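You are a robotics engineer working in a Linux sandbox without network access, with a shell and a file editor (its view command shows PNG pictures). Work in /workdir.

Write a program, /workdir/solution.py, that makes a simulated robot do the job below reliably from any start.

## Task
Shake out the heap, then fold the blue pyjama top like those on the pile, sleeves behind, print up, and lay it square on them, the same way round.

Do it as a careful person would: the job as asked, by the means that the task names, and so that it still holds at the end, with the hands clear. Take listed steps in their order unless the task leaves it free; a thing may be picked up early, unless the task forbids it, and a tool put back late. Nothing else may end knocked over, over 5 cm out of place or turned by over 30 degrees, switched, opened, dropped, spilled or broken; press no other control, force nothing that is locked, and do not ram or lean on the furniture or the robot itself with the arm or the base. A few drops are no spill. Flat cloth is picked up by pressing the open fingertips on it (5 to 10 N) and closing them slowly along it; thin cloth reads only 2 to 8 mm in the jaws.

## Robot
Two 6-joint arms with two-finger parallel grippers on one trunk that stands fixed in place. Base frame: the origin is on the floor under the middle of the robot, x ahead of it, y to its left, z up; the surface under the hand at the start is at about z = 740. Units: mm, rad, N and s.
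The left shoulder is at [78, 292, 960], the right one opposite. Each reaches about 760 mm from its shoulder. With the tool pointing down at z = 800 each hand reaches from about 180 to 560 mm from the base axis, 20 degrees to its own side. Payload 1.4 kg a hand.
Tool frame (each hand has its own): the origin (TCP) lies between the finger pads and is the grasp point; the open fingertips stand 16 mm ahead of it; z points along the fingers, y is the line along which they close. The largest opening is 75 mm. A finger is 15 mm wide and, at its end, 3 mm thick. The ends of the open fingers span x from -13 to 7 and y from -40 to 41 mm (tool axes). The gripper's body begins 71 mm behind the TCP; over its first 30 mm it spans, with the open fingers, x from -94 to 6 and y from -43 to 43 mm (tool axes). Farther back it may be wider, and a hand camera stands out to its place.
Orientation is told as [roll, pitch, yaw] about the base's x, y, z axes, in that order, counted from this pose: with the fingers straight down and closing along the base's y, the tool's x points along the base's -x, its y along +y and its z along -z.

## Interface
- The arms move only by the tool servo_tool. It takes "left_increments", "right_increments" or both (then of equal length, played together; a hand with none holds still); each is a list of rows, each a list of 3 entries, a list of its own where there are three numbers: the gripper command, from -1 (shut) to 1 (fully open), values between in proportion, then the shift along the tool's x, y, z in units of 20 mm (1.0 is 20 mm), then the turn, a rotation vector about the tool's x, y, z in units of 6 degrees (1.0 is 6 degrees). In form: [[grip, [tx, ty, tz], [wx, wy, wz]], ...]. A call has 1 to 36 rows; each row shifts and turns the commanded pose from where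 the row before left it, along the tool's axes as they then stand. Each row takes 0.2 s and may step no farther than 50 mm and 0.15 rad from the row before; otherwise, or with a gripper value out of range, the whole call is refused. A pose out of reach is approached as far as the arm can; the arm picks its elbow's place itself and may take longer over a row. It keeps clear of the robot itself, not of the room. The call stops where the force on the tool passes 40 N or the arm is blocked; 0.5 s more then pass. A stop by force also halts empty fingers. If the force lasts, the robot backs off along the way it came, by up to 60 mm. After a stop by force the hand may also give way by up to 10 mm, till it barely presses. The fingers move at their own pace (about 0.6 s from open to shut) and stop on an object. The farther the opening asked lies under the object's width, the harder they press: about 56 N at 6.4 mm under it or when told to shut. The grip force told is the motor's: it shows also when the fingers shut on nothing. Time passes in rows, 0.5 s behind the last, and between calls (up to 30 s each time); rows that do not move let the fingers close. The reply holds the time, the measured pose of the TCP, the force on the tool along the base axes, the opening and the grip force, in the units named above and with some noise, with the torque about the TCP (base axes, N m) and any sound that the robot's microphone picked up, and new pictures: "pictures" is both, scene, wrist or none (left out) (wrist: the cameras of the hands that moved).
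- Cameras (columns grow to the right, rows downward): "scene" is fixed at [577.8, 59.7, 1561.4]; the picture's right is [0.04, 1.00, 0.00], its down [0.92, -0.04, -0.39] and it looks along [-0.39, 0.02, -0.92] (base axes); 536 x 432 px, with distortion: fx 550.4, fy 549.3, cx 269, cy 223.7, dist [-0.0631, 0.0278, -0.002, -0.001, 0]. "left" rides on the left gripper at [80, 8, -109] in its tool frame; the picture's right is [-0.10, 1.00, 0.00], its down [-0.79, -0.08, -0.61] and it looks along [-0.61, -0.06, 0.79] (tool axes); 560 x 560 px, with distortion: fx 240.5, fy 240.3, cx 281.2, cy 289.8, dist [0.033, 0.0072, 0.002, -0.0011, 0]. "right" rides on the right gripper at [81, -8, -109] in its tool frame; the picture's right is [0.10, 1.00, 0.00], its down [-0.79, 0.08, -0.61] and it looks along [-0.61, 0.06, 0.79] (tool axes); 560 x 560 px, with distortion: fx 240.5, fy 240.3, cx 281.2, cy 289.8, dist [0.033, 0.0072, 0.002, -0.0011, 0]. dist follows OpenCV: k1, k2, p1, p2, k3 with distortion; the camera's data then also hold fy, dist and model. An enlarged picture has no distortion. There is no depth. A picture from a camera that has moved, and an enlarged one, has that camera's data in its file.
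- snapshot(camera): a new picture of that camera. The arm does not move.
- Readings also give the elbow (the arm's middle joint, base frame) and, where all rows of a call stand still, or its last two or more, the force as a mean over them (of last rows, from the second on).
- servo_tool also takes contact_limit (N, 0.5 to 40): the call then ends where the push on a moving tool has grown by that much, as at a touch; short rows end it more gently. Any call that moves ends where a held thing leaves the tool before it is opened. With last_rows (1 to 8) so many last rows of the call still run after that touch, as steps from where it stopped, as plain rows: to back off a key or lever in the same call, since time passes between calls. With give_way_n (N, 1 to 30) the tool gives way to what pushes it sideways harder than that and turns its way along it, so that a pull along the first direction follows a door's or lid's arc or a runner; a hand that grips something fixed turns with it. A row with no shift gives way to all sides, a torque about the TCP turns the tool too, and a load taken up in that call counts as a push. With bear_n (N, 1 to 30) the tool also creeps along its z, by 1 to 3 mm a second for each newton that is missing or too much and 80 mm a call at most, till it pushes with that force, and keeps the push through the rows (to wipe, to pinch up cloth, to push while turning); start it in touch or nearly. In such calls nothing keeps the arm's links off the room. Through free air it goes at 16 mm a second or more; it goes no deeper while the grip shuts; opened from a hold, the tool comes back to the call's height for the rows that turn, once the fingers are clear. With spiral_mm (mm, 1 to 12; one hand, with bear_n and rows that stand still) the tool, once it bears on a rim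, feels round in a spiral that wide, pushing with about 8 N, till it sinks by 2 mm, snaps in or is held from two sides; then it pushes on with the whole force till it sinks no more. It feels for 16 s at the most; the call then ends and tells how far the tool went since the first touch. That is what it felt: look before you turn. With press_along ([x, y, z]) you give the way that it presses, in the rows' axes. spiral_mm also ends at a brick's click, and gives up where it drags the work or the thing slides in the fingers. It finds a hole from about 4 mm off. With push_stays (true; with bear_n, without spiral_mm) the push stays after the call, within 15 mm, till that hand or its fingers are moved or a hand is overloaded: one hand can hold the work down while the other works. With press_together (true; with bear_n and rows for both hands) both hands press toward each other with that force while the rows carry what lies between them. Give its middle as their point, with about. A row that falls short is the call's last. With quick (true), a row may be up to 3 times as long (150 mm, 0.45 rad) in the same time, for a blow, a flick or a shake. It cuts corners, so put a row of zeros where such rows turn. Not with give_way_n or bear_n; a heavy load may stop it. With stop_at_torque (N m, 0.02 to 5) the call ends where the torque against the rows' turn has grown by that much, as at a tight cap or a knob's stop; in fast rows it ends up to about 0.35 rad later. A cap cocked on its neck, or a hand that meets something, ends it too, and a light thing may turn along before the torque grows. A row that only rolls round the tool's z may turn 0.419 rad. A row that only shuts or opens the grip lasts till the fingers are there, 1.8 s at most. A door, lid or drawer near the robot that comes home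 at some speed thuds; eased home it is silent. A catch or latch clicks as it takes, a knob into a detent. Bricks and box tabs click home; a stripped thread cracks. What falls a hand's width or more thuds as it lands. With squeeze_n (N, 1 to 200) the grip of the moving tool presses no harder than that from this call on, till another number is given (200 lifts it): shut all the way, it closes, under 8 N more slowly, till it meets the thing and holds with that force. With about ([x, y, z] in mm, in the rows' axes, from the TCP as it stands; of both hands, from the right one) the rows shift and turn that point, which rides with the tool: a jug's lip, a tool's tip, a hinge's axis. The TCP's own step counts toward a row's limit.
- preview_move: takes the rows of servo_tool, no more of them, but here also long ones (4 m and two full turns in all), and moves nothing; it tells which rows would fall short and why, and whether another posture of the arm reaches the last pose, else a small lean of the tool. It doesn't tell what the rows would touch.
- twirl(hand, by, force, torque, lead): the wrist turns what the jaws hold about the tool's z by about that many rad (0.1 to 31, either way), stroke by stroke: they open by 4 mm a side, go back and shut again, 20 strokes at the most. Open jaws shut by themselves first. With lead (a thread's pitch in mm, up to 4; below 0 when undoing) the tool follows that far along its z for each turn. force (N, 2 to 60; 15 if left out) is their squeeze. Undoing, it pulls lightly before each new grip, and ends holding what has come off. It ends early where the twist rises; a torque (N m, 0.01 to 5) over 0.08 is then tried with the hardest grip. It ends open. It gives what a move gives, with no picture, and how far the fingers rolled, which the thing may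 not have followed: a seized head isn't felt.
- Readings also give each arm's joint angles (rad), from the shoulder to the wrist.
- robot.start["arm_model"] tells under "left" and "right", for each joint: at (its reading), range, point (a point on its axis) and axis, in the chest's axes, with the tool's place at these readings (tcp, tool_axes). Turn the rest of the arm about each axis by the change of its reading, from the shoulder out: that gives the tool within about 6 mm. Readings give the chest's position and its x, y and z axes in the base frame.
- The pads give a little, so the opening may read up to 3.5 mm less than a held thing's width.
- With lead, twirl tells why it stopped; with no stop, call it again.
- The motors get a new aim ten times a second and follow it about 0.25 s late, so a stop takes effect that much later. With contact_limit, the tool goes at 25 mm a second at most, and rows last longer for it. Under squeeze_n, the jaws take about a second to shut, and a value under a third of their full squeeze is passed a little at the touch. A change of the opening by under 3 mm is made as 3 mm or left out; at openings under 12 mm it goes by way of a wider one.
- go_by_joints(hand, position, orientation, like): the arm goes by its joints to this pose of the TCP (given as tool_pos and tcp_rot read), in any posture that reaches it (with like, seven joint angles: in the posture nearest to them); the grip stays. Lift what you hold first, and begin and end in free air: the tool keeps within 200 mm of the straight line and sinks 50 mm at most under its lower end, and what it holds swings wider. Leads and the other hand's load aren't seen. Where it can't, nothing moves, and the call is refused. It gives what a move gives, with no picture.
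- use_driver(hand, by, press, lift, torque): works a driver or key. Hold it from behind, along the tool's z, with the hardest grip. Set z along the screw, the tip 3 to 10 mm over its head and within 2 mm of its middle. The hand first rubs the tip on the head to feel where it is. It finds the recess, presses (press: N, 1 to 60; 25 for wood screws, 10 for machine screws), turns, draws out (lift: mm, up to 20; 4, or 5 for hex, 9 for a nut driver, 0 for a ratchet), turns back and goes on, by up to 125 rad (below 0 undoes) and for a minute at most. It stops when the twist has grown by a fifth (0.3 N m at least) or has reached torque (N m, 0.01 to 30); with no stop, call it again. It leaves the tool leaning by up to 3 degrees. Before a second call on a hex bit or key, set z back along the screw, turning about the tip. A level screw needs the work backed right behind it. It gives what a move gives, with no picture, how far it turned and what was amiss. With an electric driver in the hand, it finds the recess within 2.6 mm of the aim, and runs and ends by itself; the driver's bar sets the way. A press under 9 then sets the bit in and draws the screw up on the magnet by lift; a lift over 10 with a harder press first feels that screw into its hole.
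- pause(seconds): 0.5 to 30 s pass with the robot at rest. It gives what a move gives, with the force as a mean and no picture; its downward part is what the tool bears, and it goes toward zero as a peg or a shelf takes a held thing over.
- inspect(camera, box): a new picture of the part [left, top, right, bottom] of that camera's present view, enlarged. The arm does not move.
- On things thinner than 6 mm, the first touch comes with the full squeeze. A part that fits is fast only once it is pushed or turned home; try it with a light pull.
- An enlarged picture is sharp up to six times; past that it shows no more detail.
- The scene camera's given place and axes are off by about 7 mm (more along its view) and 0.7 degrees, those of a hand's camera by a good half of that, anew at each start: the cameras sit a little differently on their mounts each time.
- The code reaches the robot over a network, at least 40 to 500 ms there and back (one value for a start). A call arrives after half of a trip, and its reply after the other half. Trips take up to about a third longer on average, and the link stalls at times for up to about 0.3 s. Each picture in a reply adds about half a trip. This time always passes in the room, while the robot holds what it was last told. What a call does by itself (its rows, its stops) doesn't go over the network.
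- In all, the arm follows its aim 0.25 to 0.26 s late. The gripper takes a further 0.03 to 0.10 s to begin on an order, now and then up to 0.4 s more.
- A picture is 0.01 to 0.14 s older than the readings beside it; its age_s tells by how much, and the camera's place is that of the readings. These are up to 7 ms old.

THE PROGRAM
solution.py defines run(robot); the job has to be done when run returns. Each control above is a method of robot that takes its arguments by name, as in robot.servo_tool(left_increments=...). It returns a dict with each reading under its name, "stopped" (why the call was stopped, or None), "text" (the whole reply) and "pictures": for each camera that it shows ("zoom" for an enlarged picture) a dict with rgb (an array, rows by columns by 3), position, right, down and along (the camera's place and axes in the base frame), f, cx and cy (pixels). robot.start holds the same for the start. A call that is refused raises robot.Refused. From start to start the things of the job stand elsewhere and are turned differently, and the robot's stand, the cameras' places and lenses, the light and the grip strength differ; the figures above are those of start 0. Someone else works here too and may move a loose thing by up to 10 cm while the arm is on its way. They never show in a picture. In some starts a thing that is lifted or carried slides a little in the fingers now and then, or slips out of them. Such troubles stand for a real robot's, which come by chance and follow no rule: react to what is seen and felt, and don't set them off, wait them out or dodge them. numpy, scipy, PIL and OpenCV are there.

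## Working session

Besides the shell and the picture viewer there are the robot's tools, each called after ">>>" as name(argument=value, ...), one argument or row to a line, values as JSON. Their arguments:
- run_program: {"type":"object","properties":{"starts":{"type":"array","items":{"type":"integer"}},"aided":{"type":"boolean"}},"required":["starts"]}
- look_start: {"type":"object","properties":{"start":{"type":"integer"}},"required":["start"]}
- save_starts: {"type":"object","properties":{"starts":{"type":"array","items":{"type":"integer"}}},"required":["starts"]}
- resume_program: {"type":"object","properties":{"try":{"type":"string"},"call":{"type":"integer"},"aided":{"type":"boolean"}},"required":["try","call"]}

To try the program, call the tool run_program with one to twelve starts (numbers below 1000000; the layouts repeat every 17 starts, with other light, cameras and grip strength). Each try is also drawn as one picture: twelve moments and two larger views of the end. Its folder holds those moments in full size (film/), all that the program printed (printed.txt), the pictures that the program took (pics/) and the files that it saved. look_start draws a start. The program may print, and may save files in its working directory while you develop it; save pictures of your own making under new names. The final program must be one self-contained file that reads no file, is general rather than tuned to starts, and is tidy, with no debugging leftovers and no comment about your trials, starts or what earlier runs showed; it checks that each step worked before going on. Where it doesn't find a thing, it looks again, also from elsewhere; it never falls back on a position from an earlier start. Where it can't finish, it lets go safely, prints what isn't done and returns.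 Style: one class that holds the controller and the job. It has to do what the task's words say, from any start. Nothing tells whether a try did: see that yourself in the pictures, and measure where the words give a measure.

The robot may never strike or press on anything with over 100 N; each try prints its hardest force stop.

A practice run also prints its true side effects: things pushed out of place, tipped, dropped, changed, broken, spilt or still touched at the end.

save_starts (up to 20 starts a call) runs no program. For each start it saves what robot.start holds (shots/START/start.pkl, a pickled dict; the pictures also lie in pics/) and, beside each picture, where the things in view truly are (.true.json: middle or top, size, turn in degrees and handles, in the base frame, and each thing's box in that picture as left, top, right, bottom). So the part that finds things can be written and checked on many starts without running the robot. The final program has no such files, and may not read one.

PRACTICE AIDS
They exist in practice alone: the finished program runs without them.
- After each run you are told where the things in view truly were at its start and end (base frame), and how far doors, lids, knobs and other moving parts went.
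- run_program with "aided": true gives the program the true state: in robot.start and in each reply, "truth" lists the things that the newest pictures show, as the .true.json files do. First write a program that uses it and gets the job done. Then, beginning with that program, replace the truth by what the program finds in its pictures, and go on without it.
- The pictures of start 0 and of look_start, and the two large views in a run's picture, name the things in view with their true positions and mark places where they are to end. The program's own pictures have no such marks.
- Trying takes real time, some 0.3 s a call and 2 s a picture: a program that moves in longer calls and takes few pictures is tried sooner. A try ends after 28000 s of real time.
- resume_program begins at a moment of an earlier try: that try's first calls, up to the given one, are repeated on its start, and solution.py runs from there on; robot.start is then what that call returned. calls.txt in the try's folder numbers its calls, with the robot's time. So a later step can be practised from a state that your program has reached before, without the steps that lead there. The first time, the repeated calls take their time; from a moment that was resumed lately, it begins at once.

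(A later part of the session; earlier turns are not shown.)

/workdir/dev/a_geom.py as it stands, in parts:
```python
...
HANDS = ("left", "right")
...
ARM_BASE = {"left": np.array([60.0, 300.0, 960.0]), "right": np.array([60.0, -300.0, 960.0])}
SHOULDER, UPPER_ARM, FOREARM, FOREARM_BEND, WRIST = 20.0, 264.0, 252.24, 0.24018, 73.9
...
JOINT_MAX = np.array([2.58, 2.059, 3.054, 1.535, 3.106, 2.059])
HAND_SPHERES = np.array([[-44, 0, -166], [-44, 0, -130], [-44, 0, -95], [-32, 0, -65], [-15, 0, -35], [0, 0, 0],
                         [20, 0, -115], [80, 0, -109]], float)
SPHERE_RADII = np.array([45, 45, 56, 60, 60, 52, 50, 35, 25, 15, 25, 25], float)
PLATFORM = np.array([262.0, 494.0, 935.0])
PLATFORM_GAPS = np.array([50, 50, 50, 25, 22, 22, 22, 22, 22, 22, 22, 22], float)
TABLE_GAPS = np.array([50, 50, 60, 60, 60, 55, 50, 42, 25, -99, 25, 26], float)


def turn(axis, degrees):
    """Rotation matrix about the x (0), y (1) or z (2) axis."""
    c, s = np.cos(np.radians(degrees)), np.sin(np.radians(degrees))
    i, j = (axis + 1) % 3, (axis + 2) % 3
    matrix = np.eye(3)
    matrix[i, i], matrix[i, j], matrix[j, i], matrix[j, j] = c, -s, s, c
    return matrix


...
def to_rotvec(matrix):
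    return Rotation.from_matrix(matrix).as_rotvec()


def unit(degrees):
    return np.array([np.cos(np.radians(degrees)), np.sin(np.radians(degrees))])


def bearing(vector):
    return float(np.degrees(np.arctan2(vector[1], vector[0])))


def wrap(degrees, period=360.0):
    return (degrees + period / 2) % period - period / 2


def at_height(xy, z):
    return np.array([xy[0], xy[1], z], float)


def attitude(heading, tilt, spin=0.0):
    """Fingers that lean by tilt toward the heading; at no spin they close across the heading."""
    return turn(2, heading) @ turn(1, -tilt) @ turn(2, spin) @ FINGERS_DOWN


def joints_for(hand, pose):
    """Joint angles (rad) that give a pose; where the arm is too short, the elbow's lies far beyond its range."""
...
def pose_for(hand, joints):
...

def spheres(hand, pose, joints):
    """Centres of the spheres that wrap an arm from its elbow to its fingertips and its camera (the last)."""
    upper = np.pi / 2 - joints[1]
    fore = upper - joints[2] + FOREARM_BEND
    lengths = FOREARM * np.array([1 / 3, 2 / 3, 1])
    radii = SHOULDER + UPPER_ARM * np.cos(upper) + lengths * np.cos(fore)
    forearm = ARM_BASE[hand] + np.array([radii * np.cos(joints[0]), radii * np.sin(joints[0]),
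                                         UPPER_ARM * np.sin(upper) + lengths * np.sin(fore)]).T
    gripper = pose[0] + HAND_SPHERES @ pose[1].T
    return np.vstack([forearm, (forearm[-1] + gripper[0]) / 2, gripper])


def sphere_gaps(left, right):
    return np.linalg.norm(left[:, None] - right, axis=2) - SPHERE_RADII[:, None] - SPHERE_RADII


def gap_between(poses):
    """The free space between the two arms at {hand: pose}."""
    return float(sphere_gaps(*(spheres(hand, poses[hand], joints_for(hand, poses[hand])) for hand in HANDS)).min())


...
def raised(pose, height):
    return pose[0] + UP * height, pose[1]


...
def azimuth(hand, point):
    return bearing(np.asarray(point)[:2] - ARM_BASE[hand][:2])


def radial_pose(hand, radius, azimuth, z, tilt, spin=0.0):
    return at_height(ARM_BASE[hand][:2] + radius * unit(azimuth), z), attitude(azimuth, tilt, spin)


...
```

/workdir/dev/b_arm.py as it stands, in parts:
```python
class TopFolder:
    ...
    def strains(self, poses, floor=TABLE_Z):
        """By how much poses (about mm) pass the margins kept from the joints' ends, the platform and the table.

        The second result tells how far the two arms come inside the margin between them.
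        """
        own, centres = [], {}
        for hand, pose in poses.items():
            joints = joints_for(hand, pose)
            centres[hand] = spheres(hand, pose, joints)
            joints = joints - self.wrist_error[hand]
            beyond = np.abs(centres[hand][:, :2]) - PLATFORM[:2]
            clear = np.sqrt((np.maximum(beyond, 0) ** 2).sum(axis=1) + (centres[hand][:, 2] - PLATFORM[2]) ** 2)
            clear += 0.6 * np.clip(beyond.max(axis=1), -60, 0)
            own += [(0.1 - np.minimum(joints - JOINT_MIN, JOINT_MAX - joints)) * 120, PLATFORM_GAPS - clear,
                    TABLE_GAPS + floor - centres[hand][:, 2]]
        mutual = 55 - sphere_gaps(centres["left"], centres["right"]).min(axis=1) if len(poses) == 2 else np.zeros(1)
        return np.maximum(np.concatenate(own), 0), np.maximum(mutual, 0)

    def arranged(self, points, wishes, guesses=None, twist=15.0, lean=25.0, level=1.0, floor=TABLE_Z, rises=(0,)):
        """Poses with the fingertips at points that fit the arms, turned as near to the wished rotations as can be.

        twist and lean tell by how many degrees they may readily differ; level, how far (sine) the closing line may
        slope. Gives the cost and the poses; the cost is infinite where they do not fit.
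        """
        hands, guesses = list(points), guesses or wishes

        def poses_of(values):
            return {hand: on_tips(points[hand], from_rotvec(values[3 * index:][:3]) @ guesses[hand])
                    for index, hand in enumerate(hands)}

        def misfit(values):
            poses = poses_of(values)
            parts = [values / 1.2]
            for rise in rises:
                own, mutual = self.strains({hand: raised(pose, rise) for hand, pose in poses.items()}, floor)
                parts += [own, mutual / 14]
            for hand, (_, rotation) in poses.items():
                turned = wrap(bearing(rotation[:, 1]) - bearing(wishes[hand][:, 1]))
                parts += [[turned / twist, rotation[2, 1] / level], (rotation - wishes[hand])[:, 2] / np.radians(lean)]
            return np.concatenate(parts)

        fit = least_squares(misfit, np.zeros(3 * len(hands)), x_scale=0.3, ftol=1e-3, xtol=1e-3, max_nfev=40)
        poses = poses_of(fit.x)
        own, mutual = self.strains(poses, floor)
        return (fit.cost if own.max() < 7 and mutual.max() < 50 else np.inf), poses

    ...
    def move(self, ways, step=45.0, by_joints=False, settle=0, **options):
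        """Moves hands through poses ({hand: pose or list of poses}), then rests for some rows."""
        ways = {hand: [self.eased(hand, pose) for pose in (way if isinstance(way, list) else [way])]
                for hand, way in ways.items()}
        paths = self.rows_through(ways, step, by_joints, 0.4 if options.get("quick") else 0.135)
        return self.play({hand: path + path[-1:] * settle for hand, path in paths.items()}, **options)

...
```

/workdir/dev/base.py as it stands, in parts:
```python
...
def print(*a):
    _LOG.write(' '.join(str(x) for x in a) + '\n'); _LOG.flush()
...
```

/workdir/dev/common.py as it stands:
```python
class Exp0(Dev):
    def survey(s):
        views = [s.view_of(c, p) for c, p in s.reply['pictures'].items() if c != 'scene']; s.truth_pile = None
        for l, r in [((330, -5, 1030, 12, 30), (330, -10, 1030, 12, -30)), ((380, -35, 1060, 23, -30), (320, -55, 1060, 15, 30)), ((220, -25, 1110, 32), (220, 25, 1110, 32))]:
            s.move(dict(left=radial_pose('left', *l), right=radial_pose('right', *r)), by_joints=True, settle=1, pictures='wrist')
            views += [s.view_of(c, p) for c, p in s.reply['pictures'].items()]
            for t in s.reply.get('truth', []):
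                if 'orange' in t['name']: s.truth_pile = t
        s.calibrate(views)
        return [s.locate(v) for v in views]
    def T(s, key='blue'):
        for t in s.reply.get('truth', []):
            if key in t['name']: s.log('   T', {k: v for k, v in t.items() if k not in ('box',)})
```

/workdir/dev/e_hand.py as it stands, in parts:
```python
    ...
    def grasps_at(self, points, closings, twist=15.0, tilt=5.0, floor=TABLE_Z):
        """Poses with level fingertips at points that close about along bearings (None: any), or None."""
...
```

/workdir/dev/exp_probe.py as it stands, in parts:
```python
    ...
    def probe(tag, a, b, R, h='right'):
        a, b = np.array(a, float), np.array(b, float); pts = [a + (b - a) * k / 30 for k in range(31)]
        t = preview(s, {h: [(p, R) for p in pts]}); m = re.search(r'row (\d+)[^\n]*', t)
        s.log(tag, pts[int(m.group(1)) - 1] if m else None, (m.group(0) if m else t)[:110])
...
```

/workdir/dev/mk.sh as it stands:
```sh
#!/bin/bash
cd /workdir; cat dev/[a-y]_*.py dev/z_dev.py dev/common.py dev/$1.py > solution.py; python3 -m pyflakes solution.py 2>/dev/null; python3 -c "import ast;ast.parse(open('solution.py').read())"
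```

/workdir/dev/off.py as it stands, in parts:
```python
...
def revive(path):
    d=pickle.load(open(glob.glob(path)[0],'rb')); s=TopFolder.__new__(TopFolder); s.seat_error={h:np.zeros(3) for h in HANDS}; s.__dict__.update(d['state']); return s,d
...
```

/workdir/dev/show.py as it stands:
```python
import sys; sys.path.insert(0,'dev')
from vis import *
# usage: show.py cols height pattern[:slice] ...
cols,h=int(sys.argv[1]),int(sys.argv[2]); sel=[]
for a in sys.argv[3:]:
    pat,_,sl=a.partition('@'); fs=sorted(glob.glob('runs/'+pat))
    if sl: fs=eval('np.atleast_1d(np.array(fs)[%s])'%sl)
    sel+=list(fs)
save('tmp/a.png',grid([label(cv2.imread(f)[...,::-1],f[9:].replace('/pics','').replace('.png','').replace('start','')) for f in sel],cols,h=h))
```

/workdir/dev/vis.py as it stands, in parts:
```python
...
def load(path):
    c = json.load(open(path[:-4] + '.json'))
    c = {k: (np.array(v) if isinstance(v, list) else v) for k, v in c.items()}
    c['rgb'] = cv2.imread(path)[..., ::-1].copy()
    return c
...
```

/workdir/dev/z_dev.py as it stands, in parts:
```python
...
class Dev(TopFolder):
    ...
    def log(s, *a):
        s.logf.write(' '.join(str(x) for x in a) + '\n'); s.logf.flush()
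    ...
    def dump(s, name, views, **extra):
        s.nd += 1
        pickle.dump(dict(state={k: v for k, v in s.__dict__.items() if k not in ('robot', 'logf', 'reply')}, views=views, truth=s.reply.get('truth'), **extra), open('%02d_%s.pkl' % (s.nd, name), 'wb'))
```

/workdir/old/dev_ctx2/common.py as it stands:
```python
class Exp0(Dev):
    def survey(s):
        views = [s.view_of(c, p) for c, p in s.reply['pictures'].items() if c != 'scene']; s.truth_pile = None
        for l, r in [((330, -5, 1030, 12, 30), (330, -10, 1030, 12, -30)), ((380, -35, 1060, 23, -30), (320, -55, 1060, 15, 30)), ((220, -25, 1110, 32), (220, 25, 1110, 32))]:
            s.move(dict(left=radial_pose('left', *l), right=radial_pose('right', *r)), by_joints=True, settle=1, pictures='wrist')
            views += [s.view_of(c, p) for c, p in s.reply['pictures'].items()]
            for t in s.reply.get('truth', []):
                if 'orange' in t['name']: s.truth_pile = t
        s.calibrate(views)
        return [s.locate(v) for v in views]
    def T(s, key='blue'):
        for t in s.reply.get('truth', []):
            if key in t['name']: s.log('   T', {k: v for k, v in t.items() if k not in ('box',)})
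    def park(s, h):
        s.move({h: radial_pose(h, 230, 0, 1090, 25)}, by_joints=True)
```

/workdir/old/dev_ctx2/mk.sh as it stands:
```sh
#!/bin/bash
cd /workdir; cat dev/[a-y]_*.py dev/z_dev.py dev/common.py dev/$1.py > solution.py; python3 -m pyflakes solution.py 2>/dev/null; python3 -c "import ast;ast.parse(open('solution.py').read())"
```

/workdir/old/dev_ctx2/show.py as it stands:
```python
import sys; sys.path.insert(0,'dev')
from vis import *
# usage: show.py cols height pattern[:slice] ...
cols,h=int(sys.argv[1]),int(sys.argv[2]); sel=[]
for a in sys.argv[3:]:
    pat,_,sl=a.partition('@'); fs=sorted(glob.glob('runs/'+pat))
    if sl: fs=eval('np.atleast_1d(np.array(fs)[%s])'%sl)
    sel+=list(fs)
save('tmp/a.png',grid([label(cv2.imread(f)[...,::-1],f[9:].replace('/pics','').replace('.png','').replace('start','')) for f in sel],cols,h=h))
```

```bash
cd /workdir; ls runs/017_start3/pics/*scene.png runs/017_start3/film runs/017_start13/pics/*scene.png; python3 dev/show.py 4 320 '017_start3/pics/*scene.png' '017_start13/pics/*scene.png' '017_start22/pics/*scene.png'; cat runs/017_start3/calls.txt | sed -n 20,34p | cut -c1-200; cat dev/exp_probe2.py
```

```text
runs/017_start13/pics/000_scene.png
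runs/017_start13/pics/030_scene.png
runs/017_start13/pics/040_scene.png
runs/017_start13/pics/049_scene.png
runs/017_start13/pics/058_scene.png
runs/017_start3/pics/000_scene.png
runs/017_start3/pics/032_scene.png
runs/017_start3/pics/044_scene.png
runs/017_start3/pics/060_scene.png

runs/017_start3/film:
00_0s.png
01_20s.png
02_37s.png
03_51s.png
04_66s.png
05_72s.png
06_93s.png
07_107s.png
08_120s.png
09_136s.png
10_159s.png
11_175s.png
20 62.7 s servo_tool
21 64.2 s servo_tool
22 65.8 s servo_tool
23 66.1 s snapshot
24 70.7 s servo_tool
25 72.4 s servo_tool
26 73.6 s servo_tool
27 77.5 s servo_tool
28 84.7 s servo_tool
29 86.8 s servo_tool
30 93.5 s servo_tool
31 97.0 s servo_tool
32 99.2 s servo_tool
33 101.0 s servo_tool
34 106.6 s servo_tool
def preview(s, ways):
    rows = {}
    for h, path in ways.items():
        p, R = s.sent[h]; rows[h + '_increments'] = out = []
        for q, Q in path:
            out.append([0.0, (R.T @ (q - p) / 20).tolist(), (to_rotvec(R.T @ Q) / np.radians(6)).tolist()]); p, R = q, Q
    return s.robot.preview_move(**rows)['text']
def run(robot):
    import re
    s = Dev(robot); rng = np.random.default_rng(s.N); out = []
    s.move(dict(left=radial_pose('left', 380, 15, 1000, 20), right=radial_pose('right', 380, -15, 1000, 20)), by_joints=True)
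    def rand(h, p):
        for _ in range(30):
            pose = (p, attitude(s.azimuth(h, p) + rng.uniform(-75, 75), rng.uniform(-15, 50), 0))
            if s.slack(h, pose) > 0.05: return pose
    while len(out) < 130 and time.time() - s.t0 < 240:
        if s.N % 2:
            c = np.array([rng.uniform(330, 600), rng.uniform(-200, 200), rng.choice([756, 756, 850, 1100])]); d = at_height(unit(rng.uniform(10, 170)) * rng.uniform(0, 50), 0)
            T = dict(left=rand('left', c + d), right=rand('right', c - d))
        else:
            p = np.array([rng.uniform(100, 260), rng.uniform(-400, 100), rng.choice([756, 756, 800, 900, 1000, 1150])]) if rng.random() < .65 else np.array([rng.uniform(-80, 150), rng.uniform(-520, -420), rng.uniform(790, 900)])
            T = dict(right=rand('right', p))
        if any(v is None for v in T.values()): continue
        J = {h: [joints_for(h, s.sent[h]) * (1 - k) + joints_for(h, T[h]) * k for k in np.linspace(0, 1, 37)[1:] ** 0.6] for h in T}
        try: t = preview(s, {h: [pose_for(h, q) for q in J[h]] for h in T})
        except Exception as e: s.log(str(e)[:100]); continue
        m = re.search(r'\(row (\d+): ([^;]*)', t)
        out.append((J, int(m.group(1)) if m else None, m.group(2) if m else None))
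    pickle.dump(out, open('probe.pkl', 'wb')); s.log(len(out), time.time() - s.t0)
```

View /workdir/tmp/a.png

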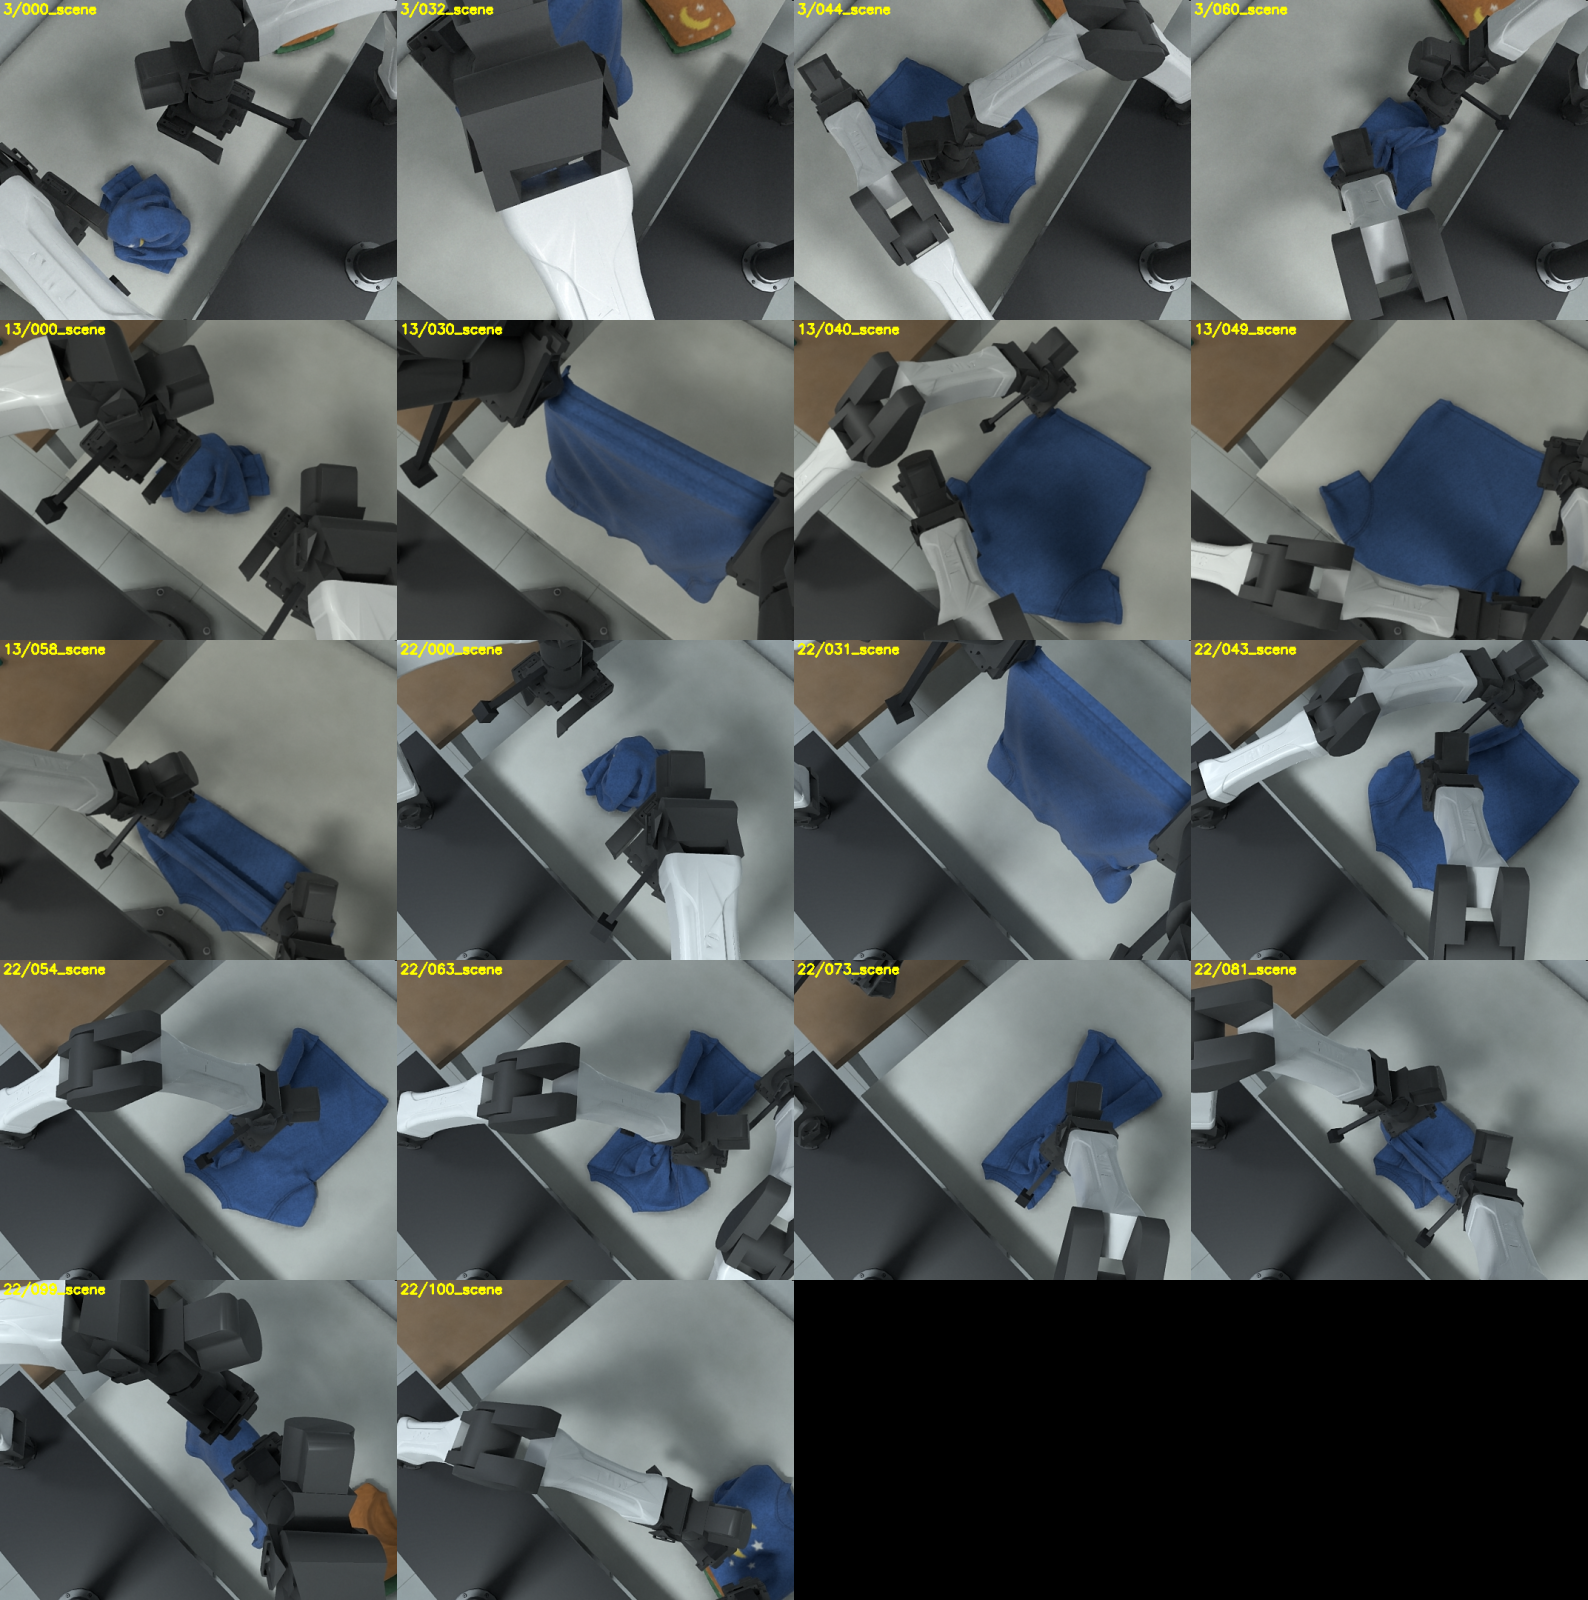

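```bash
cd /workdir
cat > dev/probe3.py <<'E'
def preview(s, ways):
    rows = {}
    for h, path in ways.items():
        p, R = s.sent[h]; rows[h + '_increments'] = out = []
        for q, Q in path:
            out.append([-0.1, (R.T @ (q - p) / 20).tolist(), (to_rotvec(R.T @ Q) / np.radians(6)).tolist()]); p, R = q, Q
    return s.robot.preview_move(**rows)['text']
def run(robot):
    import re
    s = Dev(robot); rng = np.random.default_rng(s.N); out = []; mode = s.N % 3
    P = [((380, 15, 1000, 20), (380, -15, 1000, 20)), ((560, 15, 850, 35), (500, 20, 850, 35)), ((500, -20, 850, 35), (560, -15, 850, 35))][mode]
    s.move(dict(left=radial_pose('left', *P[0]), right=radial_pose('right', *P[1])), by_joints=True)
    def rand(h, p, free):
        for _ in range(40):
            pose = (p, attitude(azimuth(h, p) + rng.uniform(-45, 45), rng.uniform(0, 55), rng.uniform(-100, 100) if free else 0))
            if s.strains({h: pose})[0].max() < 6: return pose
    while len(out) < 130 and time.time() - s.t0 < 200:
        if mode == 0:
            c = np.array([rng.uniform(300, 620), rng.uniform(-300, 200), rng.choice([756, 800, 900, 1050])]); d = at_height(unit(rng.uniform(40, 140)) * rng.uniform(0, 50), 0)
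            T = dict(left=rand('left', c + d, 1), right=rand('right', c - d, 1))
        else:
            sg = 1 if mode == 1 else -1; z = rng.choice([756, 756, 820, 870]); far, near = HANDS[::sg]
            T = {far: rand(far, np.array([rng.uniform(540, 680), sg * rng.uniform(-30, 120), z]), rng.random() < .4), near: rand(near, np.array([rng.uniform(320, 520), sg * rng.uniform(120, 300), z]), rng.random() < .4)}
        if any(v is None for v in T.values()): continue
        J = {h: [joints_for(h, s.sent[h]) * (1 - k) + joints_for(h, T[h]) * k for k in np.linspace(0, 1, 37)[1:] ** 0.6] for h in T}
        try: t = preview(s, {h: [pose_for(h, q) for q in J[h]] for h in T})
        except Exception as e: s.log(str(e)[:100]); continue
        ms = sorted((int(a), b) for a, b in re.findall(r'\(row (\d+): ([^;]*)', t))
        if len(out) < 3: s.log(t)
        out.append((J,) + (ms[0] if ms else (None, None)))
    pickle.dump(out, open('probe.pkl', 'wb')); s.log(len(out), time.time() - s.t0)
E
dev/mk.sh probe3
```

```text
(no output)
```

>>> run_program(
  starts=[3,4,5,6,10,11],
  aided=true,
)

```text
start 3: the program ran to its end; ended at 48 s after 131 calls; force stops 0; side effects: none; picture: runs/018_start3/film.png
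truly, at the start (base frame, mm): blue pyjama top middle [360.0, 139.0, 771.0], its own corners (two of the hem, then the upper outer ends) [[291.0, 101.0, 741.0], [354.0, 139.0, 742.0], [447.0, 66.0, 741.0], [280.0, 186.0, 741.0]], the middle of its top edge [447.0, 151.0, 745.0], 21% lying open
truly, at the end (base frame, mm): blue pyjama top middle [360.0, 139.0, 771.0], its own corners (two of the hem, then the upper outer ends) [[291.0, 101.0, 741.0], [354.0, 139.0, 742.0], [447.0, 66.0, 741.0], [280.0, 186.0, 741.0]], the middle of its top edge [447.0, 151.0, 745.0], 21% lying open; folded orange pyjama top middle [375.0, -511.0, 771.0], turned -121.0 degrees; folded green pyjama top middle [374.0, -502.0, 750.0], turned -124.0 degrees

start 4: the program ran to its end; ended at 19 s after 131 calls; force stops 0; side effects: none; picture: runs/018_start4/film.png
truly, at the start (base frame, mm): blue pyjama top middle [475.0, 56.0, 771.0], its own corners (two of the hem, then the upper outer ends) [[398.0, 42.0, 741.0], [470.0, 58.0, 742.0], [536.0, -40.0, 741.0], [414.0, 126.0, 741.0]], the middle of its top edge [562.0, 40.0, 745.0], 21% lying open
truly, at the end (base frame, mm): blue pyjama top middle [475.0, 56.0, 771.0], its own corners (two of the hem, then the upper outer ends) [[398.0, 42.0, 741.0], [470.0, 58.0, 742.0], [536.0, -40.0, 741.0], [414.0, 126.0, 741.0]], the middle of its top edge [562.0, 40.0, 745.0], 21% lying open

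start 5: the program ran to its end; ended at 42 s after 131 calls; force stops 0; side effects: none; picture: runs/018_start5/film.png
truly, at the start (base frame, mm): blue pyjama top middle [436.0, 78.0, 771.0], its own corners (two of the hem, then the upper outer ends) [[358.0, 70.0, 741.0], [431.0, 80.0, 742.0], [488.0, -23.0, 741.0], [381.0, 153.0, 741.0]], the middle of its top edge [521.0, 55.0, 745.0], 20% lying open
truly, at the end (base frame, mm): blue pyjama top middle [436.0, 78.0, 771.0], its own corners (two of the hem, then the upper outer ends) [[358.0, 70.0, 741.0], [431.0, 80.0, 742.0], [488.0, -23.0, 741.0], [381.0, 153.0, 741.0]], the middle of its top edge [521.0, 55.0, 745.0], 20% lying open; folded orange pyjama top middle [341.0, -684.0, 771.0], turned -100.0 degrees; folded green pyjama top middle [339.0, -686.0, 750.0], turned -102.0 degrees

start 6: the program ran to its end; ended at 19 s after 131 calls; force stops 0; side effects: none; picture: runs/018_start6/film.png
truly, at the start (base frame, mm): blue pyjama top middle [521.0, 175.0, 771.0], its own corners (two of the hem, then the upper outer ends) [[443.0, 182.0, 741.0], [516.0, 178.0, 742.0], [553.0, 66.0, 741.0], [481.0, 259.0, 741.0]], the middle of its top edge [600.0, 136.0, 745.0], 21% lying open
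truly, at the end (base frame, mm): blue pyjama top middle [521.0, 175.0, 771.0], its own corners (two of the hem, then the upper outer ends) [[443.0, 182.0, 741.0], [516.0, 178.0, 742.0], [553.0, 66.0, 741.0], [481.0, 259.0, 741.0]], the middle of its top edge [600.0, 136.0, 745.0], 21% lying open; folded orange pyjama top middle [440.0, -460.0, 771.0], turned -86.0 degrees; folded green pyjama top middle [440.0, -455.0, 750.0], turned -89.0 degrees

start 10: the program ran to its end; ended at 27 s after 131 calls; force stops 0; side effects: none; picture: runs/018_start10/film.png
truly, at the start (base frame, mm): blue pyjama top middle [433.0, 95.0, 771.0], its own corners (two of the hem, then the upper outer ends) [[355.0, 85.0, 741.0], [427.0, 97.0, 742.0], [487.0, -5.0, 741.0], [376.0, 168.0, 741.0]], the middle of its top edge [519.0, 74.0, 745.0], 20% lying open
truly, at the end (base frame, mm): blue pyjama top middle [433.0, 95.0, 771.0], its own corners (two of the hem, then the upper outer ends) [[355.0, 85.0, 741.0], [427.0, 97.0, 742.0], [487.0, -5.0, 741.0], [376.0, 168.0, 741.0]], the middle of its top edge [519.0, 74.0, 745.0], 20% lying open

start 11: the program ran to its end; ended at 25 s after 131 calls; force stops 0; side effects: none; picture: runs/018_start11/film.png
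truly, at the start (base frame, mm): blue pyjama top middle [452.0, 57.0, 771.0], its own corners (two of the hem, then the upper outer ends) [[374.0, 61.0, 741.0], [447.0, 60.0, 742.0], [489.0, -50.0, 741.0], [409.0, 140.0, 741.0]], the middle of its top edge [533.0, 22.0, 745.0], 21% lying open
truly, at the end (base frame, mm): blue pyjama top middle [452.0, 57.0, 771.0], its own corners (two of the hem, then the upper outer ends) [[374.0, 61.0, 741.0], [447.0, 60.0, 742.0], [489.0, -50.0, 741.0], [409.0, 140.0, 741.0]], the middle of its top edge [533.0, 22.0, 745.0], 21% lying open; folded orange pyjama top middle [456.0, -610.0, 771.0], turned -63.0 degrees; folded green pyjama top middle [453.0, -611.0, 750.0], turned -65.0 degrees
```

```bash
cd /workdir; cat > dev/fitgap.py <<'E'
exec(open('/workdir/dev/off.py').read())
import collections
B=[];FREE=[]; why=collections.Counter()
for f in glob.glob('runs/018_start*/probe.pkl')+['runs/014_start3/probe.pkl','runs/014_start5/probe.pkl']:
    for J,row,w in pickle.load(open(f,'rb')):
        why[w]+=1
        if len(J)<2: continue
        if w and 'other arm' in w and row>1: B.append([(J[h][row-1]+J[h][row-2])/2 for h in HANDS])
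        elif w is None: FREE.append([J[h][-1] for h in HANDS])
print(why,len(B),len(FREE))
def frames(h,q):
    pan=turn(2,np.degrees(q[0])); upper=np.pi/2-q[1]; fore=upper-q[2]+FOREARM_BEND; pitch=np.pi-q[1]-q[2]-q[3]
    S=ARM_BASE[h]+pan@[SHOULDER,0,0]; Ru=pan@turn(1,-np.degrees(upper)); E=S+Ru@[UPPER_ARM,0,0]; Rf=pan@turn(1,-np.degrees(fore)); W=E+Rf@[FOREARM,0,0]; Rw=pan@turn(1,-np.degrees(pitch)); p,R=pose_for(h,q)
    return np.array([S,E,W,p]),np.array([Ru,Rf,Rw,R])
def stack(L):
    o=[[frames(h,q) for h,q in zip(HANDS,x)] for x in L]
    return np.array([[a[0] for a in x] for x in o]),np.array([[a[1] for a in x] for x in o])
# link, x, z, r
S0=np.array([[0,130,0,38],[0,200,0,40],[0,264,0,55],[1,65,40,55],[1,125,30,42],[1,185,15,42],[1,252,0,52],[2,0,-74,50],[2,60,-74,45],[3,-44,-130,50],[3,-44,-95,55],[3,-32,-60,50],[3,-12,-30,32],[3,0,0,20],[3,25,-115,25],[3,80,-109,28]],float)
link=S0[:,0].astype(int)
def gaps(D,x,full=False):
    x=x.reshape(-1,3); loc=np.c_[x[:,0],np.zeros(len(x)),x[:,1]]
    C=D[0][:,:,link]+np.einsum('nhkij,kj->nhki',D[1][:,:,link],loc)
    g=np.linalg.norm(C[:,0,:,None]-C[:,1,None],axis=-1)-x[:,2,None]-x[:,2]
    return g.reshape(len(g),-1).argmin(1) if full else g.min((1,2))
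DB,DF=stack(B),stack(FREE)
old=np.array([gap_between({h:pose_for(h,q) for h,q in zip(HANDS,x)}) for x in B]); print('old',np.percentile(old,[1,10,50,90,99]))
x0=S0[:,1:].ravel()
f=lambda x:np.r_[gaps(DB,x)/6,np.minimum(gaps(DF,x),0)/6,(x-x0)/14]
r=least_squares(f,x0,loss='soft_l1'); x=r.x; g=gaps(DB,x); print('new',np.percentile(g,[0,1,10,50,90,99,100]),g.std(), 'free',np.percentile(gaps(DF,x),[0,2,10]))
print(np.c_[link,x.reshape(-1,3).round()].astype(int).tolist())
print(collections.Counter(tuple(sorted(divmod(int(i),len(link)))) for i in gaps(DB,x,True)).most_common(25))
E
OMP_NUM_THREADS=1 python3 dev/fitgap.py; head -c 1500 runs/018_start4/log.txt
```

```text
Counter({None: 552, 'the arm would meet the other arm': 487, "the arm would meet the robot's body": 1}) 487 552
old [-45.5 -28.3   3.5  23.1  31.2]
new [-24.7 -17.5  -7.    1.6  13.9  28.8  48.8] 9.17132816563096 free [-27.8 -20.5  -8.2]
[[0, 130, 0, 38], [0, 198, 4, 35], [0, 284, -76, 22], [1, 95, 42, 48], [1, 153, -52, 2], [1, 197, -30, 3], [1, 255, -16, 24], [2, -61, -83, 1], [2, 92, -114, 19], [3, -35, -151, 15], [3, -70, -101, 11], [3, -118, -33, 14], [3, 1, -85, 9], [3, 0, -32, 8], [3, 50, -204, 10], [3, 154, -109, 19]]
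[((6, 8), 113), ((8, 8), 102), ((5, 8), 42), ((10, 11), 36), ((8, 9), 25), ((7, 11), 25), ((4, 8), 21), ((11, 12), 18), ((2, 8), 18), ((9, 11), 15), ((8, 10), 10), ((11, 14), 9), ((10, 14), 8), ((11, 11), 7), ((11, 13), 6), ((15, 15), 5), ((8, 14), 4), ((7, 15), 3), ((2, 6), 3), ((14, 15), 3), ((8, 11), 3), ((9, 15), 2), ((3, 8), 2), ((10, 10), 2), ((12, 15), 1)]
t 3.0 real 1  | l [601 445 850] e[-4 -2  4] F[-8 -2  1] g74.9 | r [ 530 -129  850] e[0 4 7] F[3 2 1] g74.9
right hand would fall short: row 30 (row 30: the arm would meet the other arm; short by 3.0 mm and 0.0 rad; another posture of the arm reaches the last pose)
left hand would fall short: row 26 (row 26: the arm would meet the other arm; short by 5.0 mm and 0.017 rad; another posture of the arm reaches the last pose)
every row is in reach
130 41.67233753204346
```

```bash
cd /workdir; cat >> dev/fitgap.py <<'E'
s,d=revive('runs/017_start3/03_side.pkl')
gr=s.grasps_at(dict(right=np.array([646,-140,742.]),left=np.array([362,-168,742.])),dict(right=90,left=None),25)
for rise in (0,60,100):
    P={h:raised(gr[h],rise) for h in HANDS}; q=[joints_for(h,P[h]) for h in HANDS]; qr=[a-s.wrist_error[h] for a,h in zip(q,HANDS)]
    print(rise,gap_between(P),gaps(stack([q]),x),gaps(stack([qr]),x),gaps(stack([qr]),x0),divmod(gaps(stack([qr]),x0,True),len(link)),np.degrees(qr))
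def f2(x):
    e=np.r_[gaps(DB,x),np.minimum(gaps(DF,x),0)]/10; return np.r_[np.sign(e)*np.sqrt(2*(np.sqrt(1+e*e)-1)),(x-x0)/6]
x2=least_squares(f2,x0).x; g=gaps(DB,x2); print('x0',np.percentile(gaps(DB,x0),[0,1,10,50,90,99,100])); print('x2',np.percentile(g,[0,1,10,50,90,99,100]),g.std(),np.c_[link,x2.reshape(-1,3).round()].astype(int).tolist())
print(collections.Counter(tuple(sorted(divmod(int(i),len(link)))) for i in gaps(DB,x2,True)).most_common(25))
E
OMP_NUM_THREADS=1 python3 dev/fitgap.py | tail -n +6
```

```text
0 66.30722349340886 [8.5] [7.6] [27.5] (array([8]), array([2])) [[-57.2  51.7  88.3   1.3  87.6   2. ]
 [ 15.9  71.2  45.3  35.5  87.9  -9.7]]
60 47.76177868335341 [-7.4] [-7.4] [3.7] (array([8]), array([2])) [[-57.2  44.6  85.9  10.8  87.6   2. ]
 [ 15.9  67.6  38.8  45.6  87.9  -9.7]]
100 34.662400021986656 [10.7] [9.5] [-8.6] (array([8]), array([2])) [[-57.2  41.   82.5  17.8  87.6   2. ]
 [ 15.9  68.7  27.5  55.8  87.9  -9.7]]
x0 [-73.4 -60.7 -39.2 -12.3  -2.2   6.5   9.9]
x2 [-24.8 -19.4  -6.6   2.5  15.2  37.8  65. ] 10.170159240198934 [[0, 130, 0, 38], [0, 200, 0, 39], [0, 266, 0, 52], [1, 68, 43, 52], [1, 122, 34, 34], [1, 184, 12, 23], [1, 260, 0, 35], [2, 5, -84, 25], [2, 93, -91, 23], [3, -44, -133, 26], [3, -41, -100, 21], [3, -31, -61, 17], [3, -9, -33, 15], [3, -1, -6, 6], [3, 21, -113, 15], [3, 82, -112, 7]]
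[((6, 8), 178), ((8, 8), 131), ((5, 8), 73), ((7, 8), 36), ((4, 8), 10), ((3, 8), 9), ((2, 6), 8), ((2, 8), 6), ((11, 14), 6), ((9, 15), 5), ((10, 15), 4), ((10, 14), 3), ((11, 11), 3), ((12, 15), 3), ((11, 15), 2), ((8, 9), 2), ((7, 15), 2), ((3, 6), 1), ((14, 15), 1), ((10, 11), 1), ((11, 12), 1), ((9, 11), 1), ((8, 14), 1)]
```

```bash
cd /workdir; python3 - <<'E'
p='/workdir/dev/a_geom.py'; t=open(p).read()
a=t.index("HAND_SPHERES ="); b=t.index("\n\ndef turn")
t=t[:a]+'''PLATFORM = np.array([262.0, 494.0, 935.0])
# Spheres that wrap an arm: link (upper arm, forearm, wrist, tool), x and z on it, radius, and how far the centre
# stays from the platform and from the table.
SPHERE_LINK, SPHERE_X, SPHERE_Z, SPHERE_RADIUS, PLATFORM_GAP, TABLE_GAP = np.array([
    [0, 190, 0, 40, 0, 0], [0, 266, 0, 55, 0, 0], [1, 68, 43, 52, 50, 50], [1, 122, 34, 38, 50, 50],
    [1, 184, 12, 33, 45, 50], [1, 256, 0, 42, 50, 60], [2, 0, -78, 38, 22, 60], [2, 50, -82, 35, 22, 40],
    [2, 90, -88, 29, 22, 40], [3, -44, -130, 42, 22, 60], [3, -44, -90, 52, 22, 55], [3, -28, -55, 42, 22, 38],
    [3, -10, -25, 26, 22, 15], [3, 0, 0, 20, 22, -99], [3, 25, -115, 18, 22, 25], [3, 80, -109, 22, 22, 26]]).T
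'''+t[b:]
a=t.index("def spheres("); b=t.index("def gap_between")
t=t[:a]+'''def spheres(hand, pose, joints):
    """Centres of the spheres that wrap an arm."""
    upper = np.pi / 2 - joints[1]
    slopes = np.exp(1j * np.array([upper, upper - joints[2] + FOREARM_BEND, np.pi - joints[1:4].sum()]))
    starts = SHOULDER + np.cumsum([0, UPPER_ARM * slopes[0], FOREARM * slopes[1]])
    on_arm = SPHERE_LINK < 3
    link = SPHERE_LINK[on_arm]
    flat = starts[link] + slopes[link] * (SPHERE_X + 1j * SPHERE_Z)[on_arm]
    arm = ARM_BASE[hand] + np.array([flat.real * np.cos(joints[0]), flat.real * np.sin(joints[0]), flat.imag]).T
    return np.vstack([arm, pose[0] + np.array([SPHERE_X, SPHERE_Z]).T[~on_arm] @ pose[1][:, ::2].T])


def sphere_gaps(left, right):
    return np.linalg.norm(left[:, None] - right, axis=2) - SPHERE_RADIUS[:, None] - SPHERE_RADIUS


'''+t[b:]
open(p,'w').write(t)
p='/workdir/dev/b_arm.py'; t=open(p).read()
t=t.replace("PLATFORM_GAPS","PLATFORM_GAP").replace("TABLE_GAPS","TABLE_GAP")
t=t.replace("mutual = 55 - sphere_gaps","mutual = 45 - sphere_gaps").replace("mutual.max() < 50","mutual.max() < 38").replace("mutual / 14","mutual / 8")
open(p,'w').write(t)
E
cat > tmp/t.py <<'E'
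exec(open('/workdir/dev/fitgap.py').read().split('def frames')[0])
g=np.array([gap_between({h:pose_for(h,q) for h,q in zip(HANDS,x)}) for x in B]); print(np.percentile(g,[0,1,10,50,90,99,100]))
s,d=revive('runs/017_start3/03_side.pkl'); s.wrist_error={h:np.zeros(6) for h in HANDS}
for y0 in (0,40,-40,-70):
  for hx in (645,615):
    o=[]
    for a,t in ((-290,215),(-280,185),(-260,160),(-190,140)):
        gr=s.grasps_at(dict(right=np.array([hx,y0-135,742.]),left=np.array([hx+a,y0-t,742.])),dict(right=90,left=None),25)
        o.append(None if not gr else [round(gap_between({h:raised(gr[h],r) for h in HANDS})) for r in (0,50)]+[round(np.degrees(np.arccos(-gr[h][1][2,2]))) for h in HANDS]+[round(wrap(bearing(gr[h][1][:,1]),180)) for h in HANDS])
    print(y0,hx,o)
E
OMP_NUM_THREADS=1 python3 tmp/t.py
```

```text
Counter({None: 552, 'the arm would meet the other arm': 487, "the arm would meet the robot's body": 1}) 487 552
[-66.8 -48.7 -31.9 -12.8   2.1  13.3  21. ]
0 645 [[52, 36, 35, 41, 28, -82], [52, 36, 32, 39, 43, -79], [55, 41, 43, 35, 35, -78], [46, 44, 47, 30, 26, -69]]
0 615 [[63, 44, 33, 36, 23, -83], [60, 44, 29, 33, 26, -84], [45, 36, 28, 27, -6, -79], [44, 35, 33, 28, 78, -53]]
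40 645 [[50, 34, 32, 44, 43, -74], [49, 32, 30, 41, 54, -78], [54, 41, 42, 33, 34, -75], [44, 44, 50, 32, 24, -70]]
40 615 [[59, 44, 30, 38, 26, -82], [56, 42, 26, 35, 33, -83], [43, 34, 22, 31, 22, -74], [44, 44, 45, 26, 24, -70]]
-40 645 [[57, 40, 38, 40, 23, -84], [56, 39, 34, 39, 37, -79], [56, 39, 35, 37, 54, -84], [45, 41, 50, 33, 73, -71]]
-40 615 [[60, 43, 32, 42, 18, -81], [63, 44, 33, 32, 24, -85], [49, 41, 28, 28, 3, -72], [45, 44, 47, 22, 35, -74]]
-70 645 [[63, 44, 41, 39, 23, -85], [59, 42, 36, 39, 35, -81], [52, 34, 36, 34, 37, -85], [45, 44, 50, 27, 30, -73]]
-70 615 [[66, 44, 39, 33, 9, -85], [65, 44, 35, 32, 23, -86], [62, 44, 32, 29, 26, -87], [47, 43, 45, 24, 32, -70]]
```

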